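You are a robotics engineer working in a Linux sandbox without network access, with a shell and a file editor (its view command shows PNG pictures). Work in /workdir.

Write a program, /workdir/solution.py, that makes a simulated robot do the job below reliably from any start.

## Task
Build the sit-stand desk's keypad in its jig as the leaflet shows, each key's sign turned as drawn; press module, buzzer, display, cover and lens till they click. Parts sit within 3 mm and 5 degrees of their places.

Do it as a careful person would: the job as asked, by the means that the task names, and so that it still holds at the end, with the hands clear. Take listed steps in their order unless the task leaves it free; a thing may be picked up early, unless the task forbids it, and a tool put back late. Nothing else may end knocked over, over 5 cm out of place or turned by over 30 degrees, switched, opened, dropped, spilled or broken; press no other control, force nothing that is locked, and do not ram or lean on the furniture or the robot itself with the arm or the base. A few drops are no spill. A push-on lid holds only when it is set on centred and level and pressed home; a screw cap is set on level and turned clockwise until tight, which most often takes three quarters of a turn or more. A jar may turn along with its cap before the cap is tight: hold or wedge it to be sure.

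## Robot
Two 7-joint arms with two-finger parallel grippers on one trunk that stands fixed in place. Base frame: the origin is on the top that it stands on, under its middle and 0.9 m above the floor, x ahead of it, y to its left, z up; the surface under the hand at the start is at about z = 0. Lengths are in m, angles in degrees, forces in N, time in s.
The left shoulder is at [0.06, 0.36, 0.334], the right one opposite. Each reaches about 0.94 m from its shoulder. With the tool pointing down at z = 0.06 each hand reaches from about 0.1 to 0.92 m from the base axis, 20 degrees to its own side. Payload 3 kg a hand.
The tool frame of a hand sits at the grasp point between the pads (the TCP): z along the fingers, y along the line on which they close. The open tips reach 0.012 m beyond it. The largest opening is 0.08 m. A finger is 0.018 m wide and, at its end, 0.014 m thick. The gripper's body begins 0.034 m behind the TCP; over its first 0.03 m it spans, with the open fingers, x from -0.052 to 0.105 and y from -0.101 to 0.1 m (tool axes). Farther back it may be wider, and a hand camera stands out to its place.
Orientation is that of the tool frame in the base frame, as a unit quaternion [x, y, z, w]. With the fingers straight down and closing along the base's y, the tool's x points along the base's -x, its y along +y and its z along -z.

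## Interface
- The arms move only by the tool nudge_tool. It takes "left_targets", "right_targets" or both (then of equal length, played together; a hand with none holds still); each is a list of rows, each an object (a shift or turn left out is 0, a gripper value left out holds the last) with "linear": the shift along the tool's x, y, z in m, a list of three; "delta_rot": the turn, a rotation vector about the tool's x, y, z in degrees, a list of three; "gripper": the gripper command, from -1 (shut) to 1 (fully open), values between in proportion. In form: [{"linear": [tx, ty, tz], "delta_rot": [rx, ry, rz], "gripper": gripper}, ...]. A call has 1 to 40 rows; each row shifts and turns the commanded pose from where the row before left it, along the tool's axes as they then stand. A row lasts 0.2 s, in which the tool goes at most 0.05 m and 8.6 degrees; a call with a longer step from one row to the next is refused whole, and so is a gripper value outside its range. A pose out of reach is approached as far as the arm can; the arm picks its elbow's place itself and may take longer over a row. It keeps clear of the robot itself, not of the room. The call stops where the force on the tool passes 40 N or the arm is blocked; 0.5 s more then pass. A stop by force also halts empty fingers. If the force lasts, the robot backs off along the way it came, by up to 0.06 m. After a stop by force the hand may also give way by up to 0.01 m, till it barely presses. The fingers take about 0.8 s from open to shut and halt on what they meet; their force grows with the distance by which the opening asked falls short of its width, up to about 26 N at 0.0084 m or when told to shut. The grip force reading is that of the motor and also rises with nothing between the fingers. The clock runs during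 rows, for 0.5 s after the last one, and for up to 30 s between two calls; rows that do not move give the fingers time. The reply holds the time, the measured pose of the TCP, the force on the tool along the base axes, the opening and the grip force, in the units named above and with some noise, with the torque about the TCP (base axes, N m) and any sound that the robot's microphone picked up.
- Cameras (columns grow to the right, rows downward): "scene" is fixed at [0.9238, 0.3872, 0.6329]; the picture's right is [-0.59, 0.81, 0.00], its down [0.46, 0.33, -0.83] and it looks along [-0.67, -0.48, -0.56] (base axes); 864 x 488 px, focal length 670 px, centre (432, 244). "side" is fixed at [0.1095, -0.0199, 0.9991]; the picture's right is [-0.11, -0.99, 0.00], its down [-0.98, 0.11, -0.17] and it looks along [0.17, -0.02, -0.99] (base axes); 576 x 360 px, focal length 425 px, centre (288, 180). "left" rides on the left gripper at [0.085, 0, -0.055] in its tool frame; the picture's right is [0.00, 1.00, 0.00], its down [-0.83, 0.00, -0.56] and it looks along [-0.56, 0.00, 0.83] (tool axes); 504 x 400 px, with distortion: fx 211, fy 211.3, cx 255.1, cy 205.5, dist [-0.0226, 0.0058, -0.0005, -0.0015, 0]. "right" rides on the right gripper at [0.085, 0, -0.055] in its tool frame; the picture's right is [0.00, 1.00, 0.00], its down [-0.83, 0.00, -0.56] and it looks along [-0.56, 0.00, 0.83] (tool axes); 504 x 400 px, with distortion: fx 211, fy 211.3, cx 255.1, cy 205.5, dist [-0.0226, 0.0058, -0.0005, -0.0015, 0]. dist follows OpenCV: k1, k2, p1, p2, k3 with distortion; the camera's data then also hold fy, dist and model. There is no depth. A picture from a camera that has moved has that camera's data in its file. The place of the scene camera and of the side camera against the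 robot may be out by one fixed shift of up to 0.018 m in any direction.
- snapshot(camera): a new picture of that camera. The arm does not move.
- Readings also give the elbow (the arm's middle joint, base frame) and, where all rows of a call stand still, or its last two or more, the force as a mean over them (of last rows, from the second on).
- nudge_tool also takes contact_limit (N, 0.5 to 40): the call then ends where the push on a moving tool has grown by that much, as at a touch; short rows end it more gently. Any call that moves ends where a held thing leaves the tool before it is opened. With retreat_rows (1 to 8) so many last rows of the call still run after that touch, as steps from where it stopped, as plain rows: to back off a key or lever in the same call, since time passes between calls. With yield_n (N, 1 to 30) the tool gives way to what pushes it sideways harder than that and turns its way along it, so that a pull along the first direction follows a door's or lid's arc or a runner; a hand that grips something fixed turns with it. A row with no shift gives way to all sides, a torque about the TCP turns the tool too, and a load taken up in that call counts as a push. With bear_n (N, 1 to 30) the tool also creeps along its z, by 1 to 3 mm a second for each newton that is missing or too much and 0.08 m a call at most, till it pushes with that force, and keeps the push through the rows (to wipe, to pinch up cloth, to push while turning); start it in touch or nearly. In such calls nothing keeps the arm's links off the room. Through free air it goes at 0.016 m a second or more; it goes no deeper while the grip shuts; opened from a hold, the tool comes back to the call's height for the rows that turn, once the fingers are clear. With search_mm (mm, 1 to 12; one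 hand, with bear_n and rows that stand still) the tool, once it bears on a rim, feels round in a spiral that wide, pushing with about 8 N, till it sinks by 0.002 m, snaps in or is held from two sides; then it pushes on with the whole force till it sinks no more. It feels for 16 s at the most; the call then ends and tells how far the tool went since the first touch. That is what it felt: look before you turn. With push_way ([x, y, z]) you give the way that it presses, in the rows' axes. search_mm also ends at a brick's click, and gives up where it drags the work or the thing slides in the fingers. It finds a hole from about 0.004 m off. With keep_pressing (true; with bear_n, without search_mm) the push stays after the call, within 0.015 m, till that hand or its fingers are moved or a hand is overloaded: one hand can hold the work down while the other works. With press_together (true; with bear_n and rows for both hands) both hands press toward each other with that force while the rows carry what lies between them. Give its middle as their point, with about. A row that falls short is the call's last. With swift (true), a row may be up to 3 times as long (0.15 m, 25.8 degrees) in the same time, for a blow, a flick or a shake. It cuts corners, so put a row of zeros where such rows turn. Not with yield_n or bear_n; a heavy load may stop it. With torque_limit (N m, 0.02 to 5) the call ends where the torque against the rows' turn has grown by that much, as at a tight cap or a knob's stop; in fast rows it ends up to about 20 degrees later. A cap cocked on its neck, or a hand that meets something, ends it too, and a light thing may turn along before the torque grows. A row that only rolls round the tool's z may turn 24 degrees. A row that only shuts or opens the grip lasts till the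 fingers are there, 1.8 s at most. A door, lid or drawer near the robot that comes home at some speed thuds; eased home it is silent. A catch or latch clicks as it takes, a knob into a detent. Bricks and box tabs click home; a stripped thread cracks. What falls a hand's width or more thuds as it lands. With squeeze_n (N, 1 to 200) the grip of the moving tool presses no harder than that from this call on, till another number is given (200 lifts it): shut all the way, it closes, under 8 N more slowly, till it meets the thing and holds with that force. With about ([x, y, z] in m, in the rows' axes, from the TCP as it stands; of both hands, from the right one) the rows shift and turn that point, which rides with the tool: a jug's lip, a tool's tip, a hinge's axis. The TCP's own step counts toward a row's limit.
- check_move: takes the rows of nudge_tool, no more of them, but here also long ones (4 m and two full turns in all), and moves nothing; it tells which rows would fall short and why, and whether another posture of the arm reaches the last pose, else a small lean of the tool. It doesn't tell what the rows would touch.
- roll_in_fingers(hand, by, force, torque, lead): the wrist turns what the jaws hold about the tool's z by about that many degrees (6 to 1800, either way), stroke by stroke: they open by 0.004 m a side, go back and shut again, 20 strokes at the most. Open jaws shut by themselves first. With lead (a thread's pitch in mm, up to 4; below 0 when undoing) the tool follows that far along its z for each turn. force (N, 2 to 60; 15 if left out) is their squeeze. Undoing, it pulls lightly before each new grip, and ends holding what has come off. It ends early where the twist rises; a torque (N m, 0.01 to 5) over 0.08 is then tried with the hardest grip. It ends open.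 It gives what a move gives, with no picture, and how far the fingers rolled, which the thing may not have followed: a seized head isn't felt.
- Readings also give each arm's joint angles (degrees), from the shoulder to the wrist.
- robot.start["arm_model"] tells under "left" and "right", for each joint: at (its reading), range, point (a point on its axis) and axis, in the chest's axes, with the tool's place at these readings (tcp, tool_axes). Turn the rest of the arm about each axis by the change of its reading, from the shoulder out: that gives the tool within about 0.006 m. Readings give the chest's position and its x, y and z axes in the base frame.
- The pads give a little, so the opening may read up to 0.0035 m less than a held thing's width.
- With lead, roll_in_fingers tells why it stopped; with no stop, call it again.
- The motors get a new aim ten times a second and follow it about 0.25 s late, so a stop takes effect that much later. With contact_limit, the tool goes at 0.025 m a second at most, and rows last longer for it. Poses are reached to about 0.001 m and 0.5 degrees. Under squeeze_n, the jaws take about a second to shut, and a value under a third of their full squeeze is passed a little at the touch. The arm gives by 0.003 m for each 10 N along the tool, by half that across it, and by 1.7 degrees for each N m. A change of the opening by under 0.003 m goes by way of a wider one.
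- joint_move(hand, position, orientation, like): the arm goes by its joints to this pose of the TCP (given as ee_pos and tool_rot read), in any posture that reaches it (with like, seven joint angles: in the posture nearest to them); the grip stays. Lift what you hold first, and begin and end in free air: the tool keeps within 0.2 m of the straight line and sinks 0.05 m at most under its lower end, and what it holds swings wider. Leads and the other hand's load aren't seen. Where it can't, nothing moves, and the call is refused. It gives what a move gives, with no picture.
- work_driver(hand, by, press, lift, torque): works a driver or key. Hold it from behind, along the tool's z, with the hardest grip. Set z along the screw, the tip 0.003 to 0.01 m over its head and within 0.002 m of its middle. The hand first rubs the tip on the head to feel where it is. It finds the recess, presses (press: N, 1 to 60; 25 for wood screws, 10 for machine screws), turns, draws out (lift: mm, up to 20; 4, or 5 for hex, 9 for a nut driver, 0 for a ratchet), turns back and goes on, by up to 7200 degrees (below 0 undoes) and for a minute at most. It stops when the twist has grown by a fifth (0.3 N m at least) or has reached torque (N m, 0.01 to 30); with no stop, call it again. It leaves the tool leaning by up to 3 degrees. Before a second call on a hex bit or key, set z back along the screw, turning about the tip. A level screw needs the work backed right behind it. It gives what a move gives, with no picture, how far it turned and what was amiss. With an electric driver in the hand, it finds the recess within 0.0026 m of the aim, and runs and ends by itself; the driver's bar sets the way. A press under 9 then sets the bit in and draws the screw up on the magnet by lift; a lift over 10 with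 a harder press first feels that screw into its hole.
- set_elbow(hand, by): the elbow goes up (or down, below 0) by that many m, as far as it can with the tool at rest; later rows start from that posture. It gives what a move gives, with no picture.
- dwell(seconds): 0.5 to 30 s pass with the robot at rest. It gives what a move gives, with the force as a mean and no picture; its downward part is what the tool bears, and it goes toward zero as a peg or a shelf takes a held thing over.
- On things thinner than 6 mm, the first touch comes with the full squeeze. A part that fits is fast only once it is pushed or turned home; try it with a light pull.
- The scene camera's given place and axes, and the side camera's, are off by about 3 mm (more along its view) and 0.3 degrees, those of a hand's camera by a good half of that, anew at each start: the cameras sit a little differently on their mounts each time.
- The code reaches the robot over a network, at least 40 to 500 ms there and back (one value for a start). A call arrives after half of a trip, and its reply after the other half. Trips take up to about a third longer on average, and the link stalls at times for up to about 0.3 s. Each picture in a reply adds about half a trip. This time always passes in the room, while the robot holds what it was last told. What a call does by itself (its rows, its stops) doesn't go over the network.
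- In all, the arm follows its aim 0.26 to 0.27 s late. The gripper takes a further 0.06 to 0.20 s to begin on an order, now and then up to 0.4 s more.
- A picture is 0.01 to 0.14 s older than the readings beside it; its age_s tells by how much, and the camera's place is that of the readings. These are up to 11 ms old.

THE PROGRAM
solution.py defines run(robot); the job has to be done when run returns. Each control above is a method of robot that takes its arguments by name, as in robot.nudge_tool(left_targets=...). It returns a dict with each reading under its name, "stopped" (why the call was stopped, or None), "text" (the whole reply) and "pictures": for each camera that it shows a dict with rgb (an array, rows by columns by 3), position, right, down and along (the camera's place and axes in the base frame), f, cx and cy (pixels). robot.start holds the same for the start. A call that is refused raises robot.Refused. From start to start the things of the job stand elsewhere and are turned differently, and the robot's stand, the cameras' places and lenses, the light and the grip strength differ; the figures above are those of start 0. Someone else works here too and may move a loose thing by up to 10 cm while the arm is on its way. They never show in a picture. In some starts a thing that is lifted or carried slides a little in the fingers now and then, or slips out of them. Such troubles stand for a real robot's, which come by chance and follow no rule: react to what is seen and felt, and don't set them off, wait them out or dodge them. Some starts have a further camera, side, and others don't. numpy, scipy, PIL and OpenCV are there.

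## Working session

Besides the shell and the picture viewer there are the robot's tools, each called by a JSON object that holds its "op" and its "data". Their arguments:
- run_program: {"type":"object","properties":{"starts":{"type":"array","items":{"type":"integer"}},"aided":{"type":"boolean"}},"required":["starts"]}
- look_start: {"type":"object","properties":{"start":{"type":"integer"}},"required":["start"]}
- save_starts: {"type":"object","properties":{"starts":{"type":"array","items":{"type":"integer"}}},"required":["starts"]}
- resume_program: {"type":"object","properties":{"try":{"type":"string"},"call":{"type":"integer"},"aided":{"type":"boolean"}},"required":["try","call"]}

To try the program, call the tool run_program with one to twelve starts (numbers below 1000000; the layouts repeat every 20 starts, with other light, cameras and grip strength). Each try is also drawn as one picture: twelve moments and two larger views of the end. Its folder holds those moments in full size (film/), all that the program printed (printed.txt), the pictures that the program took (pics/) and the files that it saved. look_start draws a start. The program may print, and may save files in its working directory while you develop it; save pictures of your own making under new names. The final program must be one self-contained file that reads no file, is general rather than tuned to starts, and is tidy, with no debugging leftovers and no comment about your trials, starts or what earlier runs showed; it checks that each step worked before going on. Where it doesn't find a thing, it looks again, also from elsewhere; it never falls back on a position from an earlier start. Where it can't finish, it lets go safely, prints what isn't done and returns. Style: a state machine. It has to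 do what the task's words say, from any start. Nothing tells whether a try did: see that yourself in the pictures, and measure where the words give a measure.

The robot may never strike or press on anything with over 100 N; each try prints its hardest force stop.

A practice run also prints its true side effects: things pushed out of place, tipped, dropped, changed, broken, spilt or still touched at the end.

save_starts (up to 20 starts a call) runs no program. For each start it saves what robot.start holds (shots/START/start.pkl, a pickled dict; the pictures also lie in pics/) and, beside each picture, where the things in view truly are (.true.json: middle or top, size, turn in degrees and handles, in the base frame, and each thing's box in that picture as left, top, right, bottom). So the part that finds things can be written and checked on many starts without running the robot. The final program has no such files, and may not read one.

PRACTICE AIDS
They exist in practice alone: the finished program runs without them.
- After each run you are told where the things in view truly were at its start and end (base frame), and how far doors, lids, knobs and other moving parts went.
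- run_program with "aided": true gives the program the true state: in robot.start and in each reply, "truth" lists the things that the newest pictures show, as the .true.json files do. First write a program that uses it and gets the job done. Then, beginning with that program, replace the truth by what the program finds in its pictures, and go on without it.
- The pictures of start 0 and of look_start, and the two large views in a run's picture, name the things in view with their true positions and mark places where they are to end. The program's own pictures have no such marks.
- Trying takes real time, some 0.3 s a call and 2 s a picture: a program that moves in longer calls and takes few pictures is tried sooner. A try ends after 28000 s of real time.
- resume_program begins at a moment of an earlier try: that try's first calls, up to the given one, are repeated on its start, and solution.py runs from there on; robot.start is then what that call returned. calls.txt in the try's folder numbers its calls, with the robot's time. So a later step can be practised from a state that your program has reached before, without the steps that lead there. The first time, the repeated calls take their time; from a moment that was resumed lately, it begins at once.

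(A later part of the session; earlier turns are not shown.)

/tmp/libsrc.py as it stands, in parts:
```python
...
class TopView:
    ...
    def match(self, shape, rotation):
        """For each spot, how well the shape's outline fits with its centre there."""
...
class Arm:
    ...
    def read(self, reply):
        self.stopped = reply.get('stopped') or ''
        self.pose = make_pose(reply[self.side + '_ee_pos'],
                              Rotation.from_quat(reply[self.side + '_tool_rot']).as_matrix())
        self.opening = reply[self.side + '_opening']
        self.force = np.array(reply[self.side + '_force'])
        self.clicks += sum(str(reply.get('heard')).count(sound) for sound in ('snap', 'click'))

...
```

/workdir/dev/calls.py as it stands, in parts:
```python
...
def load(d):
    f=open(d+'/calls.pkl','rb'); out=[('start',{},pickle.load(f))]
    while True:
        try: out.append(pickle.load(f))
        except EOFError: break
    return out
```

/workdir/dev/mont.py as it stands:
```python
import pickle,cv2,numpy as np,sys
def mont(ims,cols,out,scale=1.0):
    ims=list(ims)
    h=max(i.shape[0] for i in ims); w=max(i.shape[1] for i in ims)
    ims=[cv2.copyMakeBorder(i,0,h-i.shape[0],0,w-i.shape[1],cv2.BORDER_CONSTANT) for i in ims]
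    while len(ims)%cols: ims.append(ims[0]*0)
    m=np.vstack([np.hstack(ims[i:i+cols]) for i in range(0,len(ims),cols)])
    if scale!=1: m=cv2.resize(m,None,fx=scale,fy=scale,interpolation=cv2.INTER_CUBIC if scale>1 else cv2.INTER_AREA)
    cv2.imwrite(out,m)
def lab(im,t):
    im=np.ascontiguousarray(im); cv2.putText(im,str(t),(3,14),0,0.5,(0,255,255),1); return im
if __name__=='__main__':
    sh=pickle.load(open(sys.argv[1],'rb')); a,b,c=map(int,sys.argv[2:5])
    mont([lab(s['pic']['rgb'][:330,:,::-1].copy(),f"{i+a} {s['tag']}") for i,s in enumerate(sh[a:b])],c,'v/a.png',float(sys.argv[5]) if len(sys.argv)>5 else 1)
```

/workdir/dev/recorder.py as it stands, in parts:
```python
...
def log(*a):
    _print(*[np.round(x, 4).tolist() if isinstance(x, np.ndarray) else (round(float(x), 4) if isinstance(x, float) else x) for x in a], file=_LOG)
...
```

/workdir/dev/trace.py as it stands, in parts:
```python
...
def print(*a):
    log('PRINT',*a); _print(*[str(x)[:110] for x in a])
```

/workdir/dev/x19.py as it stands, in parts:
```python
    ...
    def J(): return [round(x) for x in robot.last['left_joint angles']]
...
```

```bash
cd /workdir && cat src/h_job.py
```

```text
# ---------------------------------------------------------------- the job

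# Where each hand's camera looks straight down from, for the left arm; the right one is its mirror image.
SURVEY_SPOTS = [(0.36, 0.38), (0.26, 0.28), (0.23, 0.19), (0.23, 0.08), (0.23, -0.03),
                (0.41, -0.03), (0.41, 0.08), (0.41, 0.19), (0.41, 0.30)]
OVERHEAD = 34       # the pitch at which the camera looks straight down
COVERS = {FRAME: (DOME,), COVER: (ARROW, SIT, STAND)}


class State(Enum):
    CLEAR_VIEW = auto()
    FIND_LEAFLET = auto()
    SURVEY = auto()
    NEXT_STEP = auto()
    REVIEW = auto()
    SEARCH = auto()
    CHOOSE_GRASP = auto()
    INSPECT = auto()
    PICK = auto()
    CARRY = auto()
    INSERT = auto()
    LAY_DOWN = auto()
    CHECK = auto()
    PRESS = auto()
    RECOVER = auto()
    LEAVE = auto()
    END = auto()


# How often a state may come up within one step before the job gives up.
LIMITS = {State.SURVEY: 3, State.SEARCH: 14, State.INSPECT: 30, State.INSERT: 12, State.LAY_DOWN: 12,
          State.PRESS: 6, State.RECOVER: 12}


class Job:
    """The state machine. Each state is a method of the same name that returns the next state."""

    def __init__(self, robot):
        self.arms = [Arm(robot, 'right'), Arm(robot, 'left')]
        self.bench = Bench()
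        self.planner = Planner(self.bench, self.arms)
        self.step = self.plan = None
        self.held = self.grip = None        # the thing in the hand, and its pose in the tool frame
        self.inspected = None               # the thing that was last measured from close by
        self.last_seen = None               # where to look first for a thing that is missing
        self.barred = []                    # arms and tool poses that went wrong or are out of reach
        self.searches = self.misses = self.presses = self.clicks_before = 0
        self.visits = Counter()

    def run(self):
        state = State.CLEAR_VIEW
        while state is not State.END:
            self.visits[state] += 1
            if self.visits[state] > LIMITS.get(state, np.inf):
                state = State.LEAVE
            try:
                state = getattr(self, state.name.lower())()
            except Trouble as trouble:
                print(f'{self.step.kind.name if self.step else "Preparing"}: {trouble}')
                state = State.RECOVER

    # -------- moving and looking

    def use(self, arm):
        """Puts the other arm out of the way."""
        if arm is not self.arm:
            self.park()
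            self.arm = arm

    def park(self):
        if not self.arm.resting:
            self.travel(self.arm.rest)

    def go(self, *goals, **options):
        if not self.arm.move(*goals, **options):
            raise Trouble(self.arm.stopped or 'the hand did not arrive')

    def reach(self, goal):
        """Takes the hand to a goal by the first free route that the arm can follow. Tells whether it got there."""
        arm = self.arm
        for failed in range(3):
            routes = self.planner.routes(arm, goal, arm.width, self.held, self.grip)
            route = next((route for route in itertools.islice(routes, failed, 6) if arm.can_reach(*route)), None)
            if route is None:
                break
            if arm.move(*route):
                return True
            if arm.stopped:
                raise Trouble(arm.stopped)
        return False

    def travel(self, goal):
        if not self.reach(goal):
            self.arm.raise_elbow()
            if not self.reach(goal):
                raise Trouble('no free way for the hand')

    def can_work_at(self, tool):
        above = backed_off(tool, HOVER)
        return (self.arm.can_reach(above, tool)
                or self.arm.can_reach(inward(self.arm.aim), inward(above), above, tool))

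    def is_barred(self, plan):
        return any(arm is plan.arm and np.less(gap_between(pose, tool), (3 * MM, degrees)).all()
                   for arm, pose, degrees in self.barred for tool in plan.tools)

    def is_in_reach(self, plan):
        self.use(plan.arm)
        for tool in plan.tools:
            if not self.can_work_at(tool):
                self.barred.append((plan.arm, tool, 3))
                return False
        return True

    def look_from(self, poses):
        """A picture from the first of the poses that the hand can take; the list is empty if there is none."""
        for pose in poses:
            if (self.arm.effort(pose) < 10
                    and self.planner.fits(pose, self.arm.width, self.bench.obstacles(), margin=5 * MM)
                    and self.can_work_at(pose) and self.reach(pose)):
                return [self.arm.look()]
        return []

    def second_look(self, point, tool):
        """A picture of a point from another side than the camera has with the tool at a pose."""
        yaw, lean, _ = self.arm.wrist(tool)
        pitch = lean @ turn(Z, yaw) @ Y
        pitches = [other for other in (25, 10, 0, 40, -10) if abs(other - pitch) > 18]
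        poses = [looking_at(point, yaw + more, other, distance)
                 for more in (0, 30, -30) for other in pitches for distance in (0.14, 0.17)]
        return self.look_from(poses + [backed_off(tool, 2.5 * HOVER)])

    def scan(self, shift=0.0):
        """Pictures of the whole work place, taken by both hands."""
        views = []
        for arm in sorted(self.arms, key=lambda arm: arm.resting):
            self.use(arm)
            if arm.width < 0.07:
                arm.set_width(FULL_OPENING)
            own = []
            for x, y in SURVEY_SPOTS:
                own += self.look_from(looking_at((x + more, (y + shift) * arm.sign, 0), -90 * arm.sign, OVERHEAD, 0.21)
                                      for more in (0, 0.03, 0.06, -0.03))
            if own:
                arm.mount.balance(own)
            views += own
        if not views:
            raise Trouble('the hands cannot look over the work place')
        return views

    def calibrate(self):
        """Measures the jig and how the working hand's camera sits, from several sides."""
        arm, bench, views = self.arm, self.bench, []
        for yaw, pitch, distance in ((90, 30, 0.16), (90, 0, 0.13), (180, 0, 0.13), (0, -10, 0.15), (0, 30, 0.16)):
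            views += self.look_from([looking_at(bench.jig[:3, 3], -yaw * arm.sign, pitch, distance)])
        fit = fit_shape(JIG.shape, bench.jig, views, (5, 5, 0.1, 0.1, 0.1, 2), (8, 6, 4, 3, 2, 1.5), mount=arm.mount)
        if len(views) < 2 or fit.score < 0.6:
            raise Trouble('the jig cannot be measured')
        return fit.pose

    # -------- states: getting to know the work place

    def clear_view(self):
        for arm in self.arms:
            self.arm = arm
            x, y, z = arm.pose[:3, 3]
            self.go(tool_pose((x, y, max(z, 0.35)), 0), tool_pose((min(x, 0.38), y, 0.35), 0), arm.rest)
            if arm.opening < 0.075:
                arm.set_width(FULL_OPENING)
        return State.FIND_LEAFLET

    def find_leaflet(self):
        for arm, pitch in itertools.product(self.arms, (-10, -20)):
            self.use(arm)
            views = [view for y in (0.12, -0.08)
                     for view in self.look_from([tool_pose((0.34, y * arm.sign, 0.22), 0, pitch)])]
            self.bench.leaflet = len(views) == 2 and locate_leaflet(*views) or None
            if self.bench.leaflet:
                return State.SURVEY
        print('The leaflet is not to be seen.')
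        return State.LEAVE

    def survey(self):
        bench = self.bench
        views = self.scan(0.03 * (self.visits[State.SURVEY] - 1))
        bench.mat = locate_mat(views)
        bench.jig = bench.mat and bench.find_jig(views)
        if bench.jig is None:
            return State.SURVEY
        jigs = []
        for arm in sorted(self.arms, key=lambda arm: arm.resting):
            self.use(arm)
            jigs.append(self.calibrate())
        bench.jig = flat_pose([*np.mean(jigs, axis=0)[:2, 3], JIG_TOP], np.mean([yaw_of(jig) for jig in jigs]))
        for view in views:
            view.remount()
        bench.mat = locate_mat(views)
        bench.search(views, bench.missing())
        return State.NEXT_STEP

    def next_step(self):
        self.step = next((step for step in STEPS if step not in self.bench.built), None)
        self.visits.clear()
        self.barred, self.last_seen, self.searches = [], None, 0
        if self.step is None:
            return State.LEAVE
        return State.REVIEW if self.step.kind in COVERS else State.CHOOSE_GRASP

    def review(self):
        """Looks over the parts that only lie in their places, before the next one covers them."""
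        bench, arm = self.bench, self.arm
        steps = [step for step in bench.built if step.kind in COVERS[self.step.kind]]
        middle = np.mean([bench.place_of(step)[:3, 3] for step in steps], axis=0)
        if arm.width < 0.05:
            arm.set_width(0.06)
        views = [view for pitch in (OVERHEAD, 5) for view in self.look_from(
            looking_at(middle, arm.wrist(arm.aim)[0] + more, pitch, 0.14) for more in (0, 90, -90))]
        for step in steps if views else ():
            thing = bench.measure_placed(step, views)
            if thing.score < 0.3 or np.greater(bench.offset(step, thing), (2.5 * MM, 2.5 * MM, 8)).any():
                print(f'{step.kind.name}: it is no longer in its place')
                del bench.built[step]
                bench.loose += [thing] * (thing.score > FOUND)
        return State.CHOOSE_GRASP if all(step in bench.built for step in steps) else State.NEXT_STEP

    def search(self):
        """Looks for the missing parts: first around where one was last, then everywhere."""
        bench, before = self.bench, len(self.bench.loose)
        self.searches += 1
        if self.searches > 4:
            print(f'The {self.step.kind.name} is not to be found.')
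            return State.LEAVE
        if self.searches == 1 and self.last_seen is not None:
            if self.arm.width < 0.05:
                self.arm.set_width(FULL_OPENING)
            yaw, views = self.arm.wrist(self.arm.aim)[0], []
            for shift in (0.05 * Y, -0.05 * Y):
                views += self.look_from(looking_at(self.last_seen + shift + more * X, other, OVERHEAD, 0.17)
                                        for more in (0, -0.05, 0.05) for other in (yaw, -90 * self.arm.sign))
        else:
            views = self.scan(0.025 * (self.searches - 2))
        if views:
            bench.drop_vanished(views)
            for on_things in (False, True):
                bench.search(views, bench.missing(), on_things)
        if self.searches == 3 and len(bench.loose) == before:
            bench.mistaken.clear()
        self.inspected = None
        return State.CHOOSE_GRASP

    # -------- states: taking a part

    def choose_grasp(self):
        bench, planner = self.bench, self.planner
        things = [thing for thing in bench.loose if thing.kind is self.step.kind]
        if not things:
            return State.SEARCH
        in_the_way = [other for other in bench.loose if other not in things
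                      and any(other.distance_to(thing) < 0.03 for thing in things)]
        for plans in (planner.direct_plans(self.step, things), planner.bar_plans(things), planner.shifting_plans(things),
                      planner.shifting_plans(things, ASIDES), planner.shifting_plans(in_the_way)):
            for plan in itertools.islice(itertools.filterfalse(self.is_barred, plans), 20):
                if self.is_in_reach(plan):
                    self.plan = plan
                    distance, angle = gap_between(self.arm.pose, backed_off(plan.grasp, HOVER))
                    ready = self.inspected is plan.thing and distance < 0.012 and angle < 12
                    return State.PICK if ready else State.INSPECT
        self.barred = []
        for thing in things:
            bench.loose.remove(thing)
        self.last_seen = things[0].centre
        raise Trouble('there is no way to take it')

    def inspect(self):
        plan, arm, bench = self.plan, self.arm, self.bench
        thing, hover = plan.thing, backed_off(plan.grasp, HOVER)
        self.inspected, self.last_seen = None, thing.centre
        if abs(arm.width - plan.opening) > 4 * MM:
            arm.set_width(plan.opening)
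        views = self.second_look(thing.centre, plan.grasp)
        if not self.reach(hover):
            self.barred.append((arm, plan.grasp, 3))
            return State.CHOOSE_GRASP
        views.append(arm.look())
        count, before = len(bench.loose), Thing(thing.kind, thing.pose)
        if bench.measure(thing, views):
            self.inspected, self.searches = thing, 0
        else:
            bench.loose.remove(thing)
            bench.mistaken.append(before)
        bench.drop_vanished(views)
        if len(bench.loose) < count:
            bench.search(views, bench.missing())
        return State.CHOOSE_GRASP

    def pick(self):
        plan, arm = self.plan, self.arm
        thing, self.inspected = plan.thing, None
        if abs(arm.width - plan.opening) > 3 * MM:
            arm.set_width(plan.opening)
        self.go(backed_off(plan.grasp, HOVER))
        self.barred.append((arm, plan.grasp, 20))
        if not arm.feel(plan.grasp[:3, 2] * (HOVER - 8 * MM), limit=4, step=4 * MM):
            raise Trouble('the fingers met something on the way down')
        arm.settle(backed_off(plan.grasp, 8 * MM), gains=(0.7, 0.4))
        if not arm.feel(plan.grasp[:3, 2] * 8 * MM, limit=4) and gap_between(arm.pose, plan.grasp)[0] > 2.5 * MM:
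            raise Trouble('the fingers met something on the way down')
        arm.set_width(0)
        grip = inverse(arm.pose) @ thing.pose if plan.bar else grip_of(thing, arm.pose)
        width = plan.bar or width_in(thing.kind, grip)
        if not -4 * MM < arm.opening - width < 2 * MM:
            arm.set_width(plan.opening)
            raise Trouble('the fingers did not close on it')
        self.held, self.grip, arm.width = thing, grip, width
        self.bench.loose.remove(thing)
        self.misses = self.presses = 0
        if not arm.feel(12 * MM * Z, limit=8, step=4 * MM):
            raise Trouble(arm.stopped or 'it does not come up')
        self.barred.pop()
        return State.LAY_DOWN if plan.seat is None else State.CARRY

    def lay_down(self):
        arm, held, bench = self.arm, self.held, self.bench
        for tool in itertools.islice(self.planner.layings(arm, held, self.grip, arm.width), 30):
            if arm.effort(tool) < 6 and self.can_work_at(tool) and self.reach(shifted(tool, 12 * MM * Z)):
                break
        arm.feel(-Z * (apply(arm.pose, hand_points(arm.width, held, self.grip))[:, 2].min() - MAT_TOP + 3 * MM))
        self.last_seen = apply(arm.pose @ self.grip, held.kind.shape.centre)
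        held.pose = arm.pose @ self.grip
        self.release(10 * MM)
        if tilt_of(held.pose) < 8:
            bench.loose.append(held)
        self.searches = 0
        return State.CHOOSE_GRASP if held in bench.loose else State.SEARCH

    def release(self, spare):
        self.arm.set_width(self.arm.width + spare)
        self.held = None
        self.go(backed_off(self.arm.aim, HOVER), step=0.02)

    # -------- states: putting a part in

    def tool_goal(self):
        return self.bench.place_of(self.step) @ inverse(self.step.pose) @ self.plan.seat @ inverse(self.grip)

    def carry(self):
        arm, step = self.arm, self.step
        hover = shifted(self.tool_goal(), Z * (step.entry + 18) * MM)
        if gap_between(arm.pose, hover)[0] < 0.03:
            self.go(hover)
        else:
            self.travel(hover)
        view = arm.look()
        fit = self.measure_held(view)
        distance, angle = gap_between(view.tool @ self.grip, fit.pose)
        if abs(arm.opening - arm.width) > 4 * MM or fit.score < 0.25:
            raise Trouble('it is not in the fingers as it was')
        if distance > 1.5 * MM or angle > (5 if step.kind.small else 1):
            print(f'{step.kind.name}: it has slid in the fingers')
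            self.grip = inverse(view.tool) @ fit.pose
            self.misses += 1
            can_go_on = (not step.kind.small and self.misses < 4 and angle < 15
                         and self.planner.has_room(step, self.tool_goal(), arm.width))
            return State.CARRY if can_go_on else State.LAY_DOWN
        self.bench.line_up(step.guide, [view], step.kind.shape.blocks_at(view.tool @ self.grip, 1 * MM))
        return State.INSERT

    def measure_held(self, view):
        """The held part as it sits in the fingers, between which it can only slide and pivot."""
        shape, axes, expected = self.held.kind.shape, view.tool[:3, :3], view.tool @ self.grip
        starts = [slide(shape, shape.turned(expected, turn(self.grip[1, :3], pitch)), [view], 6 * MM,
                        axes=(0.3 * axes[:, 0], axes[:, 2])).pose for pitch in (0, -3, 3, -7, 7, -14, 14)]
        plain, *others = [fit_shape(shape, start, [view], (0.5, 0.2, 1.0, 0.1, 3, 0.1), (3, 2, 1.5), axes=axes)
                          for start in [expected, *starts]]
        return max([plain] + [fit for fit in others if fit.score > plain.score + 0.1], key=lambda fit: fit.score)

    def insert(self):
        arm, step = self.arm, self.step
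        goal = self.tool_goal()
        rest = max(0.0, step.floor - step.kind.tips) * MM
        self.clicks_before = arm.clicks

        def is_above(height):
            return arm.clicks == self.clicks_before and arm.pose[2, 3] - goal[2, 3] - rest > height

        def lower():
            arm.feel(Z * (goal[2, 3] - 3 * MM - arm.pose[2, 3]))

        above = shifted(goal, Z * (step.entry + 2) * MM)
        self.go(above, step=0.01)
        arm.settle(above)
        lower()
        for radius in (0.8 * MM, 1.4 * MM):
            if is_above(0.9 * MM):
                arm.wiggle(goal[:3, 3], radius)
                lower()
        if is_above(1.4 * MM) and step.kind is not DOME:
            arm.bear(8, search_mm=3)
        if is_above(1.4 * MM):
            print(f'{step.kind.name}: it does not go in')
            self.go(shifted(arm.aim, Z * (step.entry + 4) * MM), step=0.004)
            self.misses += 1
            return State.CARRY if self.misses < 2 else State.LAY_DOWN
        if step.clicks:
            arm.bear(14)
        self.release(6 * MM)
        return State.CHECK

    def check(self):
        arm, step, bench = self.arm, self.step, self.bench
        place = bench.place_of(step)
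        thing = bench.measure_placed(step, [arm.look()] + self.second_look(place[:3, 3], arm.aim))
        offset = bench.offset(step, thing)
        on_place = thing.score > 0.4 and np.less(offset, (2 * MM, 6 * MM, 20)).all()
        home = on_place and np.less(offset, (2 * MM, 1.5 * MM, 4.5)).all()
        if arm.clicks > self.clicks_before if step.clicks else home:
            bench.record(step, thing.pose if home else bench.place_of(step))
            return State.NEXT_STEP
        if on_place and self.presses < 2:
            return State.PRESS
        self.last_seen, self.searches = place[:3, 3], 0
        if thing.score > FOUND:
            bench.loose.append(thing)
        raise Trouble('it is not home')

    def press(self):
        arm, step = self.arm, self.step
        size, place = step.kind.shape.size, self.bench.place_of(step)
        self.presses += 1
        arm.set_width(max(0.0, size[1] - 0.026) if size[1] > 0.03 else 0.0)
        yaw = yaw_of(self.plan.seating @ make_pose(rotation=DOWN))
        for share in (0,) if step.kind.small else (0, -0.42, 0.42):
            top = tool_pose(apply(place, (share * size[0], 0, size[2] + TIP)), yaw)
            self.travel(shifted(top, 10 * MM * Z))
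            arm.feel(-14 * MM * Z)
            arm.bear(22 if step.clicks else 6)
            self.go(backed_off(arm.aim, HOVER), step=0.02)
        arm.set_width(size[1] + 0.02)
        return State.CHECK

    # -------- states: when it goes wrong, and the end

    def recover(self):
        arm = self.arm
        if self.bench.jig is None or self.step is None:
            arm.move(backed_off(arm.aim, 0.02))
            return State.SURVEY if self.bench.leaflet else State.CLEAR_VIEW
        if self.held:
            self.last_seen, self.searches = arm.pose[:3, 3] * [1, 1, 0], 0
            arm.send([{}] * 3, arm.aim)
            if arm.opening > arm.width - 4 * MM:
                return State.LAY_DOWN
            self.held = None
            arm.set_width(arm.width + 6 * MM)
        arm.move(backed_off(arm.aim, max(0.0, CARRY_HEIGHT + TIP - arm.pose[2, 3])), step=0.01)
        self.inspected = None
        return State.CHOOSE_GRASP

    def leave(self):
        arm = self.arm
        if self.held:
            arm.feel(-Z * arm.pose[2, 3])
            arm.set_width(arm.width + 8 * MM)
            self.held = None
            arm.move(backed_off(arm.aim, HOVER), step=0.02)
        try:
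            self.park()
        except Trouble:
            arm.move(shifted(arm.aim, 0.1 * Z))
        left = [step.kind.name for step in STEPS if step not in self.bench.built]
        print('Not done: ' + ', '.join(left) if left else 'The keypad is built.')
        return State.END


def run(robot):
    cv2.setNumThreads(1)
    Job(robot).run()
```

```bash
cd /workdir && cat dev/ed.py dev/st.py dev/summ.py dev/cl.py dev/trace.py dev/recorder.py dev/mk.sh dev/build.sh; cat dev/x19.py | head -80; ls dev
```

```text
def sub(path,old,new,count=1):
    s=open(path).read(); assert s.count(old)>=1,(path,old); open(path,'w').write(s.replace(old,new,count))
def between(path,a,b,new):
    s=open(path).read(); i=s.index(a); j=s.index(b,i+1) if b else len(s); open(path,'w').write(s[:i]+new+s[j:])
# bench from a run's states.pkl
exec(open('/workdir/dev/lib.py').read())
from calls import load
ALL={s.kind.name:s.kind for s in STEPS}
def states(d):
    f=open(d+'/states.pkl','rb'); out=[]
    while True:
        try: out.append(pickle.load(f))
        except EOFError: return out
def rundir(a): return _g.glob('/workdir/runs/'+a.replace(':','_start'))[0]
class Rb: start=pickle.load(open('/workdir/shots/0/start.pkl','rb'))
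def bench_at(d,n):
    s=[s for s in states(d) if s[0]<=n][-1]; b=Bench()
    b.loose=[Thing(ALL[k],p,sc) for k,p,sc in s[2]]
    b.built={STEPS[i]:Thing(STEPS[i].kind,p) for i,p in s[3].items()}; b.jig=s[4]
    b.mat,b.leaflet,*b.risers=[Block(**v) for v in s[5]]
    arms=[Arm(Rb,'right'),Arm(Rb,'left')]
    for a,(e,o,w) in zip(arms,s[6]): a.pose=a.aim=a.rest; a.mount.error=e; a.mount.offsets=[o]*99; a.mount.white=w
    return b,arms
def view_at(c,i,arms):
    n,kw,r=c[i]; side=kw['camera']; j=max(k for k in range(i) if side+'_ee_pos' in c[k][2] and c[k][0]!='check_move')
    return View(r['pictures'][side],tool_of(c[j][2],side),c[j][2][side+'_opening'],arms[side=='left'].mount)
def why(b,pts,but=None):
    names={id(TABLE):'table',id(b.mat):'mat'}
    for i,bl in enumerate(b.obstacles(but)):
        d=bl.distance(pts)
        if d.min()<0.0004: print('    hits',names.get(id(bl),i),np.round(bl.pose[:3,3]*1e3),np.round(bl.half*1e3),'by %.1f'%(d.min()*1e3),'at',np.round(pts[d.argmin()]*1e3))
# compact summary of runs: per step time, states, prints
import sys,re,glob
from collections import Counter
for d in [d for a in sys.argv[1:] for d in sorted(glob.glob(f'/workdir/runs/{a}*'))]:
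    L=open(d+'/log.txt').read().split('\n'); print('==',d.split('/')[-1],L[-2] if len(L)>1 else '')
    cur=None; out=[]
    for i,l in enumerate(L):
        m=re.match(r'([A-Z_]+) #(\d+) t=([\d.]+) cpu=\d+ (\w+) ?(.*)',l)
        if m:
            if m[1]=='NEXT_STEP' or cur is None:
                if cur: cur['t1']=float(m[3])
                cur=dict(t0=float(m[3]),t1=None,c=Counter(),name='survey',p=[],line=i+1,w=0,chk=0,placed=''); out.append(cur)
            elif m[5]: cur['name']=m[5]+'/'+m[4][0]
            cur['c'][m[1]]+=1; cur['t1']=float(m[3])
        elif cur:
            if l.startswith('PRINT'): cur['p'].append(f'L{i+1}:'+l[6:].split(': ',1)[-1][:48])
            elif l.startswith('   bear None 3'): cur['w']+=1
            elif 'search_mm' in l: cur['w']+=10
            elif ' check]' in l: cur['chk']+=1
            elif l.startswith('Traceback'): cur['p'].append('CRASH '+' | '.join(x.strip() for x in L[i:] if x.strip())[-420:])
    s=[]
    for c in out:
        x={k:v for k,v in c['c'].items() if k in('SEARCH','LAY_DOWN','PRESS','RECOVER') or k in('INSPECT','INSERT','CARRY','SURVEY') and v>1}
        txt='%s %.0f'%(c['name'].replace('key ','').replace('circuit ','').replace('radio ','').replace(' key',''),c['t1']-c['t0'])+(' w%d'%c['w'] if c['w'] else '')+(' c%d'%c['chk'] if c['chk']>5 else '')
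        if x or c['p']: txt+=' [L%d '%c['line']+' '.join(f'{k[:5]}{v}' for k,v in x.items())+(' '+'; '.join(c['p'][:5]) if c['p'] else '')+']'
        s.append(txt)
    print('  '+', '.join(s))
# prints calls: python3 dev/cl.py 018:26 213 218
exec(open('/workdir/dev/st.py').read())
c=load(rundir(sys.argv[1]))
for i in range(int(sys.argv[2]),int(sys.argv[3])+1):
    n,kw,r=c[i]; side='left' if 'left_targets' in kw or kw.get('hand')=='left' else 'right'
    if n=='snapshot': print(i,'snap',kw['camera']); continue
    rows=kw.get(side+'_targets',[]); o={k:v for k,v in kw.items() if 'targets' not in k}
    if n=='check_move': print(i,'check',len(rows),r['text'][:150]); continue
    print(i,n[:5],side[0],len(rows),o or '','g%.2f'%rows[0]['gripper'] if rows and 'gripper' in rows[0] else '','t%.1f'%r['clock'],pp(tool_of(r,side)@make_pose(rotation=DOWN)),'F',r[side+'_force'],'M',r[side+'_moment'],'o%.1f'%(r[side+'_opening']*1e3),r[side+'_finger_force'],[round(x) for x in r[side+'_joint angles']],(r.get('stopped') or '')[:50],r.get('heard') or '')


# ================= development only: logs the states
def pp(P): return ' '.join('%.2f'%v for v in np.r_[P[:3,3]*1e3,turn_of(P[:3,:3]@turn(Z,-yaw_of(P)))[:2],yaw_of(P)])
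def _wrap(cls,name,after=None,before=None):
    f=getattr(cls,name)
    def g(*a,**k):
        b=before(*a,**k) if before else None
        r=f(*a,**k)
        if after: after(r,b,*a,**k)
        return r
    setattr(cls,name,g)
def _state_before(name):
    def f(job):
        globals()['JOB']=job
        log(f'{name} #{REC._n} t={REC.clock} cpu={_time.process_time():.0f} {job.arm.side} {job.step.kind.name if job.step else ""}')
        if name in('CHOOSE_GRASP','NEXT_STEP'):
            _pickle.dump((REC._n,name,[(t.kind.name,t.pose,t.score) for t in job.bench.loose],{STEPS.index(s):t.pose for s,t in job.bench.built.items()},job.bench.jig,[vars(b) for b in (job.bench.mat,job.bench.leaflet,*job.bench.risers)],[(a.mount.error,np.median(a.mount.offsets,axis=0),a.mount.white) for a in job.arms]),_STATES); _STATES.flush()
    return f
_STATES=open('states.pkl','wb')
for _s in State:
    if _s is not State.END: _wrap(Job,_s.name.lower(),before=_state_before(_s.name))
_wrap(Job,'choose_grasp',after=lambda r,b,j: r in(State.PICK,State.INSPECT) and log('   plan',j.plan.arm.side,j.plan.thing.kind.name,'direct' if j.plan.seat is not None else 'shift','cost %.1f'%j.plan.cost,'open %.0f'%(j.plan.opening*1e3),'grasp',pp(j.plan.grasp@make_pose(rotation=DOWN))))
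_wrap(Job,'calibrate',after=lambda r,b,j: log('   jig',pp(r),j.arm.mount.error*[1e3,1e3,1e3,1,1,1,1e2]))
_wrap(Bench,'add',after=lambda r,b,s,t: log('   found',t.kind.name,pp(t.pose),'%.2f'%t.score))
_wrap(Bench,'measure',before=lambda s,t,v:t.pose,after=lambda r,b,s,t,v: log('   measure',t.kind.name,pp(t.pose),'%.2f'%t.score,'moved %.1f'%(np.linalg.norm(t.pose[:3,3]-b[:3,3])*1e3),len(v)))
_wrap(Bench,'drop_vanished',before=lambda s,v:list(s.loose),after=lambda r,b,s,v:[log('   vanished',t.kind.name,pp(t.pose)) for t in b if t not in s.loose])
_wrap(Bench,'measure_placed',after=lambda r,b,s,st,v: log('   placed',st.kind.name,pp(inverse(s.place_of(st))@r.pose),'%.2f'%r.score,len(v)))
_wrap(Bench,'line_up',after=lambda r,b,s,g,v,bl:[log('   guide',g.name,pp(inverse(s.jig)@t.pose)) for t in s.built.values() if t.kind is g])
def _z(j):
    if j.held and j.plan.seat is not None and _STATE_NOW()=='insert': return pp(inverse(j.bench.place_of(j.step))@j.arm.pose@j.grip@inverse(j.plan.seat)@j.step.pose)
    return pp(j.arm.pose@make_pose(rotation=DOWN))
def _STATE_NOW():
    import sys
    f=sys._getframe()
    while f:
        if f.f_code.co_name=='insert': return 'insert'
        f=f.f_back
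for _n in('feel','bear'):
    _wrap(Arm,_n,after=lambda r,b,a,*x,_n=_n,**k: log('  ',_n,r,x[0] if _n=='bear' else '',k or '',_z(JOB),a.force))
_wrap(Arm,'settle',after=lambda r,b,a,g,**k: log('   settle',np.round((a.pose[:3,3]-g[:3,3])*1e3,1),'%.1f'%gap_between(a.pose,g)[1]))
_wrap(Arm,'set_width',after=lambda r,b,a,w: w==0 and log('   closed %.1f'%(a.opening*1e3)))
_fit=fit_shape
def fit_shape(shape,start,views,freedom,*a,**k):
    r=_fit(shape,start,views,freedom,*a,**k)
    if freedom[1]==0.2: _G.append((r,views[0]))
    return r
_G=[]
def _grip(r,b,j,v):
    if _G:
        for f in (_G[0][0],max((g[0] for g in _G[1:]),key=lambda f:f.score)):
            c=j.held.kind.shape.centre; e=v.tool@j.grip
            log('   inhand',np.round(v.tool[:3,:3].T@(apply(f.pose,c)-apply(e,c))*1e3,1),np.round(v.tool[:3,:3].T@turn_of(f.pose[:3,:3]@e[:3,:3].T),1),'%.2f'%f.score,f.count)
    _G.clear()
_wrap(Job,'measure_held',after=_grip)
_print=print
def print(*a):
    log('PRINT',*a); _print(*[str(x)[:110] for x in a])


# ================= development only
import pickle as _pickle, traceback as _tb, time as _time
_LOG = open('log.txt', 'w', buffering=1) if not globals().get('_OFFLINE') else None
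def log(*a):
    _print(*[np.round(x, 4).tolist() if isinstance(x, np.ndarray) else (round(float(x), 4) if isinstance(x, float) else x) for x in a], file=_LOG)
class _Rec:
    def __init__(s, robot):
        s._r = robot; s.start = robot.start; s.Refused = robot.Refused; s._n = 0; s.clock = 0
        s._f = open('calls.pkl', 'wb'); _pickle.dump(robot.start, s._f)
    def __getattr__(s, name):
        def call(**kw):
            r = getattr(s._r, name)(**kw); s._n += 1
            _pickle.dump((name, kw, r), s._f); s._f.flush()
            lines = [l for l in r['text'].split('\n') if not l.startswith(('left_', 'right_', 'chest', 'clock', 'taken', 'left joints', 'right joints'))]
            lines = [l for l in lines if 'changed by as much' not in l and not l.startswith('stops so far')]
            if lines and name != 'snapshot' and not (name == 'check_move' and 'short' not in r['text']):
                log(f'   [{s._n} {name[:5]}]', ' | '.join(lines)[:(130 if name == 'check_move' else 260)])
            s.last = r; s.clock = r.get('clock', s.clock)
            if r.get('truth'): s.truth = r['truth']
            return r
        return call
_run = run
def run(robot):
    rec = _Rec(robot); t0 = _time.time(); c0 = _time.process_time()
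    globals()['REC'] = rec
    try:
        _run(rec)
    except Exception:
        log(_tb.format_exc()); _print(_tb.format_exc()[-600:])
    log('real s', round(_time.time() - t0), 'cpu s', round(_time.process_time() - c0), 'calls', rec._n)
#!/bin/bash
cd /workdir; dev/build.sh src/[a-z]_*.py dev/trace.py dev/recorder.py
#!/bin/bash
# usage: build.sh [files after the library...]
cd /workdir; cat "$@" > solution.py; python3 -m py_compile solution.py && wc -l solution.py

def run(robot):
    arm=Arm(robot,'left'); L=lambda *a: log(*a)
    def J(): return [round(x) for x in robot.last['left_joint angles']]
    arm.move(tool_pose((0.42,0.3,0.3),0), tool_pose((0.42,0.2,0.1),0))
    arm.set_width(0)
    def drag(x,y,top,shift,force,yaw=0):
        arm.move(tool_pose((arm.aim[0,3],arm.aim[1,3],0.07),yaw),tool_pose((x,y,0.07),yaw),tool_pose((x,y,top+TIP+0.008),yaw)); arm.settle(arm.aim)
        r=arm.feel(-0.012*Z,limit=2); L('touch',r,np.round(arm.pose[:3,3]*1e3,1))
        arm.bear(force,[NEITHER]*3+[np.array(shift)/10]*10); L('dragged',np.round(arm.pose[:3,3]*1e3,1),arm.force,arm.stopped)
        arm.move(shifted(arm.aim,0.05*Z)); robot.snapshot(camera='left')
    drag(0.488,0.199,0.010,(0,-0.04,0),3)
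    drag(0.487,0.233,0.010,(0,0.03,0),3)
    drag(0.34,0.24,0.0184,(0.03,0,0),3)
    drag(0.389,0.358,0.0186,(-0.04,0,0),3)
    drag(0.40,0.315,0.019,(0,-0.03,0),2)
    drag(0.344,-0.034,0.0246,(0.04,0,0),3)
    # two-stage closing on the key frame
    arm.move(shifted(arm.aim,0.03*Z)); arm.set_width(0.07)
    g=tool_pose((0.342,0.106,0.0245),-72+90-90)
    arm.move(shifted(g,0.06*Z)); arm.move(g,step=0.01)
    t=robot.clock; arm.send([{'gripper':-1}],arm.aim,squeeze_n=6); L('soft',robot.clock-t,arm.opening,robot.last['left_finger_force'],robot.last['text'][-300:])
    t=robot.clock; arm.send([{'gripper':-1},{}],arm.aim,squeeze_n=200); L('hard',robot.clock-t,arm.opening,robot.last['left_finger_force'],robot.last['text'][-300:])
    arm.set_width(0.06); L('open',arm.opening); arm.move(shifted(g,0.06*Z))
    # wind up the wrist, then unwind
    arm.move(tool_pose((0.4,0.15,0.08),-150,44),tool_pose((0.355,0.19,0.06),-90,-26)); L('wound',J())
    arm.move(shifted(arm.aim,Z*0.13+0.03*X)); L('up',J(),np.round(arm.pose[:3,3],3))
    goal=tool_pose((0.40,0.2,0.22),0); t=robot.clock
    r=robot.joint_move(hand='left',position=goal[:3,3].tolist(),orientation=Rotation.from_matrix(goal[:3,:3]).as_quat().tolist(),like=robot.start['left_joint angles'])
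    arm.read(r); L('joint',robot.clock-t,J(),np.round(arm.pose[:3,3],4),r['text'][-300:])
    arm.aim=goal; arm.move(shifted(goal,0.02*Z)); L('after',np.round(arm.pose[:3,3],4))
_print=print
P1.pkl
P2.pkl
__pycache__
build.sh
cal4.pkl
calls.py
cl.py
common.py
data.py
e1.py
e2.py
e3.py
e4.py
e5.py
e6.py
ed.py
explib.py
fit0.py
geo.py
ih.py
lib.py
m1.py
m2.py
m3.py
m4.py
m5.py
m6.py
mk.sh
mont.py
p1.py
p2.py
p3.py
r1.py
r2.py
r3.py
recorder.py
replay.py
s1.py
s2.py
s3.py
s4.py
s5.py
st.py
summ.py
t1.py
t10.py
t11.py
t2.py
t3.py
t4.py
t5.py
t6.py
t7.py
t8.py
t9.py
trace.py
x19.py
zz.py
```

```bash
cd /workdir && cat dev/p1.py dev/zz.py dev/ih.py; ls shots shots/0
```

```text
# offline planning on true layouts
exec(open('/workdir/dev/lib.py').read())
import json
KINDS={'circuit board':BOARD,'radio module':MODULE,'buzzer':BUZZER,'height display':DISPLAY,'key dome':DOME,'key frame':FRAME,'arrow keycap':ARROW,'sit keycap':SIT,'stand keycap':STAND,'keypad cover':COVER,'display lens':LENS}
def true_things(s):
    T={}
    for f in _g.glob(f'/workdir/shots/{s}/pics/*.true.json'):
        for t in json.load(open(f))['things']:
            if t['name'] in KINDS: T[t['name'],tuple(t['centre'])]=t
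    return list(T.values())
def bench_of(s):
    b=Bench(); T=true_things(s)
    bd=[t for t in T if t['name']=='circuit board'][0]['centre']
    b.jig=flat_pose((bd[0]-.18,bd[1]-.135,JIG_TOP),-90)
    b.mat=Block(flat_pose((b.jig[0,3]+0.09,b.jig[1,3],MAT_TOP-1),0),np.array([.16,.31,1.]))
    for t in T:
        k=KINDS[t['name']]
        b.loose.append(Thing(k,k.shape.resting(np.array(t['centre']),turn(Z,t['yaw']),t['foot_top_z'][0]+0.0008)))
    return b
class Rb: start=pickle.load(open('/workdir/shots/0/start.pkl','rb'))
arms=[Arm(Rb,'right'),Arm(Rb,'left')]
for a in arms: a.pose=a.aim=a.rest
if __name__=='__main__':
  for s in map(int,sys.argv[1:]):
    b=bench_of(s); pl=Planner(b,arms)
    for th in b.loose:
        r=np.hypot(th.centre[0]-.06,abs(th.centre[1])-.36)
        if r>0.2: continue
        step=next(st for st in STEPS if st.kind is th.kind); t0=time.time()
        out=[]
        for name,plans in(('direct',pl.direct_plans(step,[th])),('shift',pl.shifting_plans([th])),('aside',pl.shifting_plans([th],ASIDES))):
            L=list(itertools.islice(plans,3))
            if L: out.append(name+' '+' '.join('%s:%.1f/e%.1f/p%.0f/o%.0f'%(p.arm.side[0],p.cost,p.arm.effort(p.grasp),tilt_of(p.grasp@make_pose(rotation=DOWN)),p.opening*1e3) for p in L[:2]))
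            if L and L[0].arm.effort(L[0].grasp)<2.5: break
        print(s,th.kind.name,'r=%.3f'%r,' | '.join(out),'%.1fs'%(time.time()-t0))
# zoomed crops at every INSPECT of a kind: python3 dev/zz.py 018:29 buzzer [from to]
exec(open('/workdir/dev/st.py').read())
d=rundir(sys.argv[1]); c=load(d); k=ALL[sys.argv[2]]; a,z=(int(sys.argv[3]),int(sys.argv[4])) if len(sys.argv)>3 else (0,9999)
ims=[]; seen=set()
for s in states(d):
    n=s[0]
    if a<=n<=z and s[1]=='CHOOSE_GRASP' and c[n][0]=='snapshot' and n not in seen:
        seen.add(n); b,arms=bench_at(d,n); L=[t for t in b.loose if t.kind is k]
        ii=[i for i in range(n-9,n+1) if c[i][0]=='snapshot'][-2:]
        V=[view_at(c,i,arms) for i in ii]
        if not L: continue
        t=min(L,key=lambda t:np.linalg.norm(t.centre-V[-1].tool[:3,3]))
        for i,v in zip(ii,V):
            ims.append(lab(draw(v,[(k.shape,t.pose)],centre=t.centre,half=22,z=5,gain=2.2),'%d %.2f t%.0f'%(i,t.score,tilt_of(t.pose))))
mont(ims[:32],8,'/tmp/a.png')
import glob,re,sys,numpy as np,collections
D=collections.defaultdict(list)
for f in [f for a in sys.argv[1:] for f in sorted(glob.glob(f'/workdir/runs/{a}*/log.txt'))]:
    L=open(f).read().split('\n')
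    for i,l in enumerate(L):
        m=re.match(r'CARRY #\d+ t=\S+ cpu=\d+ \w+ (.*)',l)
        if m:
            R=[x for x in L[i+1:i+8] if 'inhand' in x][:2]
            if len(R)<2: continue
            v=[[float(t) for t in re.findall(r'-?[\d.]+',x)] for x in R]
            b=v[1] if v[1][6]>v[0][6]+0.1 else v[0]
            D[m[1]].append((0.61*b[0]+0.79*b[2],-0.79*b[0]+0.61*b[2],b[4],b[6],f.split('/')[-2]))
for k,v in D.items():
    a=np.array([x[:4] for x in v]); print('%-14s n=%d'%(k,len(a)),' '.join('%s %.1f±%.1f [%.1f %.1f]'%(n,np.median(c),c.std(),c.min(),c.max()) for n,c in zip(('across','ray','pitch'),a.T)),'score min %.2f med %.2f'%(a[:,3].min(),np.median(a[:,3])))
shots:
0
1
10
11
12
13
14
15
16
17
18
19
2
3
4
5
6
7
8
9

shots/0:
pics
start.pkl
```

```bash
cd /workdir && cp -r src src_018 && cat > dev/j1.py <<'EOF'
# joints at the start of states
exec(open('/workdir/dev/st.py').read())
import re
for d in sorted(_g.glob('/workdir/runs/%s*'%sys.argv[1])):
    c=load(d); out=[]
    for l in open(d+'/log.txt'):
        m=re.match(r'(CARRY|LAY_DOWN|SEARCH|NEXT_STEP|INSERT|PICK) #(\d+) t=\S+ cpu=\d+ (\w+)',l)
        if m:
            n=int(m[2]); side=m[3]
            j=max(k for k in range(1,n+1) if side+'_joint angles' in c[k][2]); J=c[j][2][side+'_joint angles']
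            if abs(J[2])>75 or abs(J[4])>60 or J[5]<5: out.append('%s%d(%s %d,%d,%d,%d)'%(m[1][:2],n,side[0],J[2],J[4],J[5],J[6]))
    print(d[-7:],' '.join(out[:14]))
EOF
python3 dev/j1.py 018; cat dev/calls.py dev/lib.py
```

```text
start20 CA358(l 7,-26,3,-33) NE375(l 19,-82,25,-38) CA462(l 3,-15,1,-60) CA499(l -36,84,8,-110) PI643(r 111,56,81,-30) LA650(r 114,60,79,-30) PI667(r 117,68,32,-49) CA675(r 123,72,32,-53) IN678(r 118,60,21,-74) NE693(r 113,34,52,-50) NE734(l 9,-47,-16,-172) PI792(r 123,62,31,-15) LA799(r 127,66,30,-19) PI817(r 120,62,33,-85)
start21 NE323(r 31,-72,38,-47) IN493(r 58,-64,32,18) PI520(r 62,-66,34,-46) CA527(r 56,-71,34,-42) IN645(l 65,-70,31,-161) NE660(l 61,-122,9,-130)
start22 NE207(l -79,61,68,0) CA226(l -43,65,15,-116) PI388(l -157,-50,4,18) LA395(l -143,-86,12,45)
start23 CA181(l 11,-39,4,-87) NE293(r 21,-61,35,-55) CA351(l -34,73,9,-46) PI380(l -65,63,6,-130) CA387(l -47,90,13,-152) IN390(l -55,64,27,-73) PI439(l -67,73,25,-66) CA446(l -58,82,26,-71) IN449(l -53,60,29,-67) CA489(l -44,61,22,-79) CA632(r 0,-8,0,-48) NE650(r 11,-41,-25,-192) CA714(r 1,-2,1,-60)
start24 PI209(r 10,-66,59,-43) PI221(r 14,-132,22,-41) PI242(l 17,-94,47,-26) LA249(l 15,-98,46,-26) SE255(l 26,-119,-15,24) SE280(l 26,-119,-15,24) SE364(l 18,-108,-18,12) SE448(l 1,-97,-25,4) SE534(l 0,-97,-25,5)
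start25 
start26 NE196(r 42,-103,24,-49) NE300(r 0,-73,23,-43) PI416(l 8,-45,1,-51) CA423(l -6,-65,-1,-34) NE520(r -4,-79,21,-39) CA620(r -24,73,6,-16) CA705(r -47,77,12,-136)
start27 PI238(l 0,-1,4,14) CA245(l 0,-2,0,14) IN248(l 17,-27,4,-15) IN284(l 3,-7,3,-125) NE298(l -11,-100,20,-28) SE425(r 27,-69,68,-16) CA626(l 53,-61,47,-150)
start28 NE352(r 42,-81,33,-41) PI398(r 10,-8,4,-48) CA405(r -1,-17,-1,-42) CA475(l 0,-19,0,-51) CA591(r -11,33,4,57) CA640(r 4,-20,3,-151) NE750(l 44,-124,2,-110) CA773(r -28,67,6,-129)
start29 CA190(l 0,0,0,35) IN193(l -62,75,16,-90) PI217(l -39,76,43,-147) LA224(l -36,79,43,-148) SE459(r 18,-9,-32,-19) SE541(l -79,17,38,-75) PI629(r -52,128,23,-125) LA636(r -48,128,27,-122) SE690(r -50,123,4,-39) SE708(r -8,91,13,-133) SE783(l -78,14,39,-70) SE870(l -138,-3,63,32) SE875(l -131,-2,60,25)
start30 NE208(l -78,61,67,0) CA227(l -44,66,15,-116) IN230(l -60,67,14,-76) SE331(l -131,32,43,-70) SE344(l -87,52,72,-38) SE427(l -134,29,42,-68) SE508(l -80,19,38,-76) SE591(l -129,33,44,-71)
start31 
import pickle
def load(d):
    f=open(d+'/calls.pkl','rb'); out=[('start',{},pickle.load(f))]
    while True:
        try: out.append(pickle.load(f))
        except EOFError: break
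    return out
# offline access to the program's library
import glob as _g, pickle, sys, time
_OFFLINE=True
for _f in sorted(_g.glob('/workdir/src/[a-z]_*.py')):
    pass
_src=''.join(open(f).read() for f in sorted(_g.glob('/workdir/src/[a-z]_*.py')))
open('/tmp/libsrc.py','w').write(_src)
exec(compile(_src,'/tmp/libsrc.py','exec'))
sys.path.insert(0,'/workdir/dev')
from mont import mont, lab
NAMES={'circuit board':'board','radio module':'module','buzzer':'buzzer','height display':'display','key dome':'dome','key frame':'frame','arrow keycap':'arrow','sit keycap':'sit','stand keycap':'stand','keypad cover':'cover','display lens':'lens'}
def pp(P): return ' '.join('%.2f'%v for v in np.r_[P[:3,3]*1e3,turn_of(P[:3,:3]@turn(Z,-yaw_of(P)))[:2],yaw_of(P)])
def tool_of(r,side): return make_pose(r[side+'_ee_pos'],Rotation.from_quat(r[side+'_tool_rot']).as_matrix())
def draw(view,items,centre=None,half=45,z=5,gain=1.6,blocks=()):
    """items: list of (shape,pose). zoomed crop with the model's edge points"""
    c=view.project(np.array([items[0][1][:3,3] if centre is None else centre]))[0]
    hx,hy=(half,half) if np.isscalar(half) else half
    M=np.array([[z,0,hx*z-z*c[0]],[0,z,hy*z-z*c[1]]],float)
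    im=cv2.convertScaleAbs(cv2.warpAffine(view.rgb[:,:,::-1].copy(),M,(int(2*hx*z),int(2*hy*z)),flags=cv2.INTER_CUBIC),alpha=gain)
    for shape,pose in items:
        if shape is None: continue
        p,t=shape.seen_from(apply(inverse(pose),view.eye)); p=apply(pose,p)
        if not len(p): continue
        sh=view.shows(p,blocks)
        for (u,v),s in zip(view.project(p),sh):
            cv2.circle(im,(int(round((z*u+M[0,2]))),int(round(z*v+M[1,2]))),1,(0,0,255) if s else (255,0,0),-1)
    return im
```

View /workdir/start0/pics/000_scene.png

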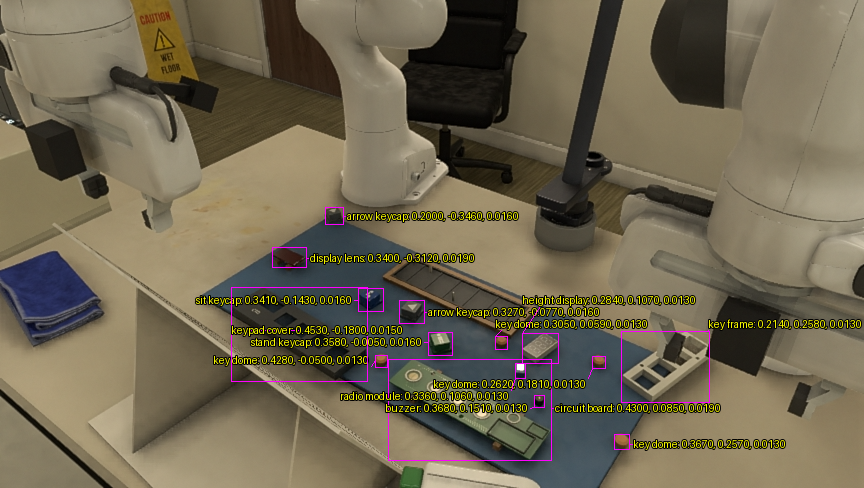

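```bash
cd /workdir && ls shots/5/pics shots/10/pics; grep -n "found" runs/018_start22/log.txt | head -30; grep -n "found buzzer" runs/018_start29/log.txt; grep -n "found stand" runs/018_start20/log.txt; cat dev/replay.py
```

```text
shots/10/pics:
000_left.json
000_left.png
000_left.true.json
000_right.json
000_right.png
000_right.true.json
000_scene.json
000_scene.png
000_scene.true.json
000_side.json
000_side.png
000_side.true.json

shots/5/pics:
000_left.json
000_left.png
000_left.true.json
000_right.json
000_right.png
000_right.true.json
000_scene.json
000_scene.png
000_scene.true.json
000_side.json
000_side.png
000_side.true.json
13:   found cover 376.26 -136.43 9.18 0.12 -0.28 -81.54 0.85
14:   found key frame 312.29 145.63 9.12 -0.00 0.00 92.12 0.83
15:   found circuit board 380.17 235.00 17.14 -0.00 -0.00 -90.14 0.78
16:   found key dome 166.55 61.38 25.85 0.77 106.86 89.47 0.83
17:   found key dome 333.27 448.77 0.75 -0.00 -0.00 -0.00 0.81
18:   found lens 290.40 -161.65 17.07 0.00 -0.00 89.63 0.76
19:   found sit key 244.27 -157.76 9.16 -0.00 -0.00 94.51 0.74
20:   found key dome 451.01 311.54 9.89 73.90 -157.75 -129.82 0.73
21:   found key dome 149.19 58.72 9.00 0.00 0.00 0.00 0.72
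22:   found stand key 302.22 -53.85 9.05 0.00 0.00 179.57 0.67
23:   found display 312.85 337.02 9.05 0.00 0.00 129.27 0.82
24:   found arrow key 203.35 -135.72 9.40 0.00 -0.00 -179.28 0.80
25:   found radio module 271.29 401.27 9.12 -0.00 -0.00 32.08 0.76
26:   found arrow key 430.36 92.04 7.57 0.16 22.69 -75.94 0.71
27:   found buzzer 292.00 285.04 9.29 0.00 -0.00 0.00 0.71
17:   found buzzer 502.15 266.99 9.93 -23.27 178.49 -165.14 0.72
96:   found buzzer 369.40 -100.64 18.38 144.08 -107.89 -73.65 0.48
112:   found buzzer 338.39 -105.25 18.38 -178.56 22.74 -14.52 0.67
128:   found buzzer 354.59 -81.72 18.40 -176.36 35.99 -23.07 0.47
144:   found buzzer 339.79 -104.19 18.37 -179.29 16.02 -10.21 0.72
162:   found buzzer 353.66 -83.35 18.46 -66.64 -167.21 136.54 0.50
181:   found buzzer 353.59 -82.97 18.42 118.53 -135.46 -97.63 0.58
213:   found buzzer 279.95 -161.50 18.41 -135.74 118.22 -82.11 0.64
229:   found buzzer 339.63 -116.31 14.62 90.00 -0.69 -0.44 0.55
240:   found buzzer 292.50 597.78 6.22 -89.97 2.46 -1.56 0.57
12:   found stand key 358.37 -4.81 9.14 0.00 -0.00 141.53 0.75
43:   found stand key 345.94 83.98 38.05 -4.75 -89.87 86.97 0.49
68:   found stand key 358.22 -4.89 9.00 -0.00 -0.00 140.97 0.80
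# runs solution.py against a recorded try, as far as the calls agree (finds Python errors, reproduces decisions)
import sys,os,runpy; sys.path.insert(0,'/workdir/dev')
from calls import load
c=load(sys.argv[1]); os.makedirs('/tmp/rp',exist_ok=True); os.chdir('/tmp/rp')
class R:
    class Refused(Exception): pass
    start=c[0][2]; i=0
    def __getattr__(s,name):
        def f(**kw):
            s.i+=1
            if s.i>=len(c) or c[s.i][0]!=name: print('diverged at',s.i,name); os._exit(0)
            return c[s.i][2]
        return f
runpy.run_path('/workdir/solution.py')['run'](R())
```

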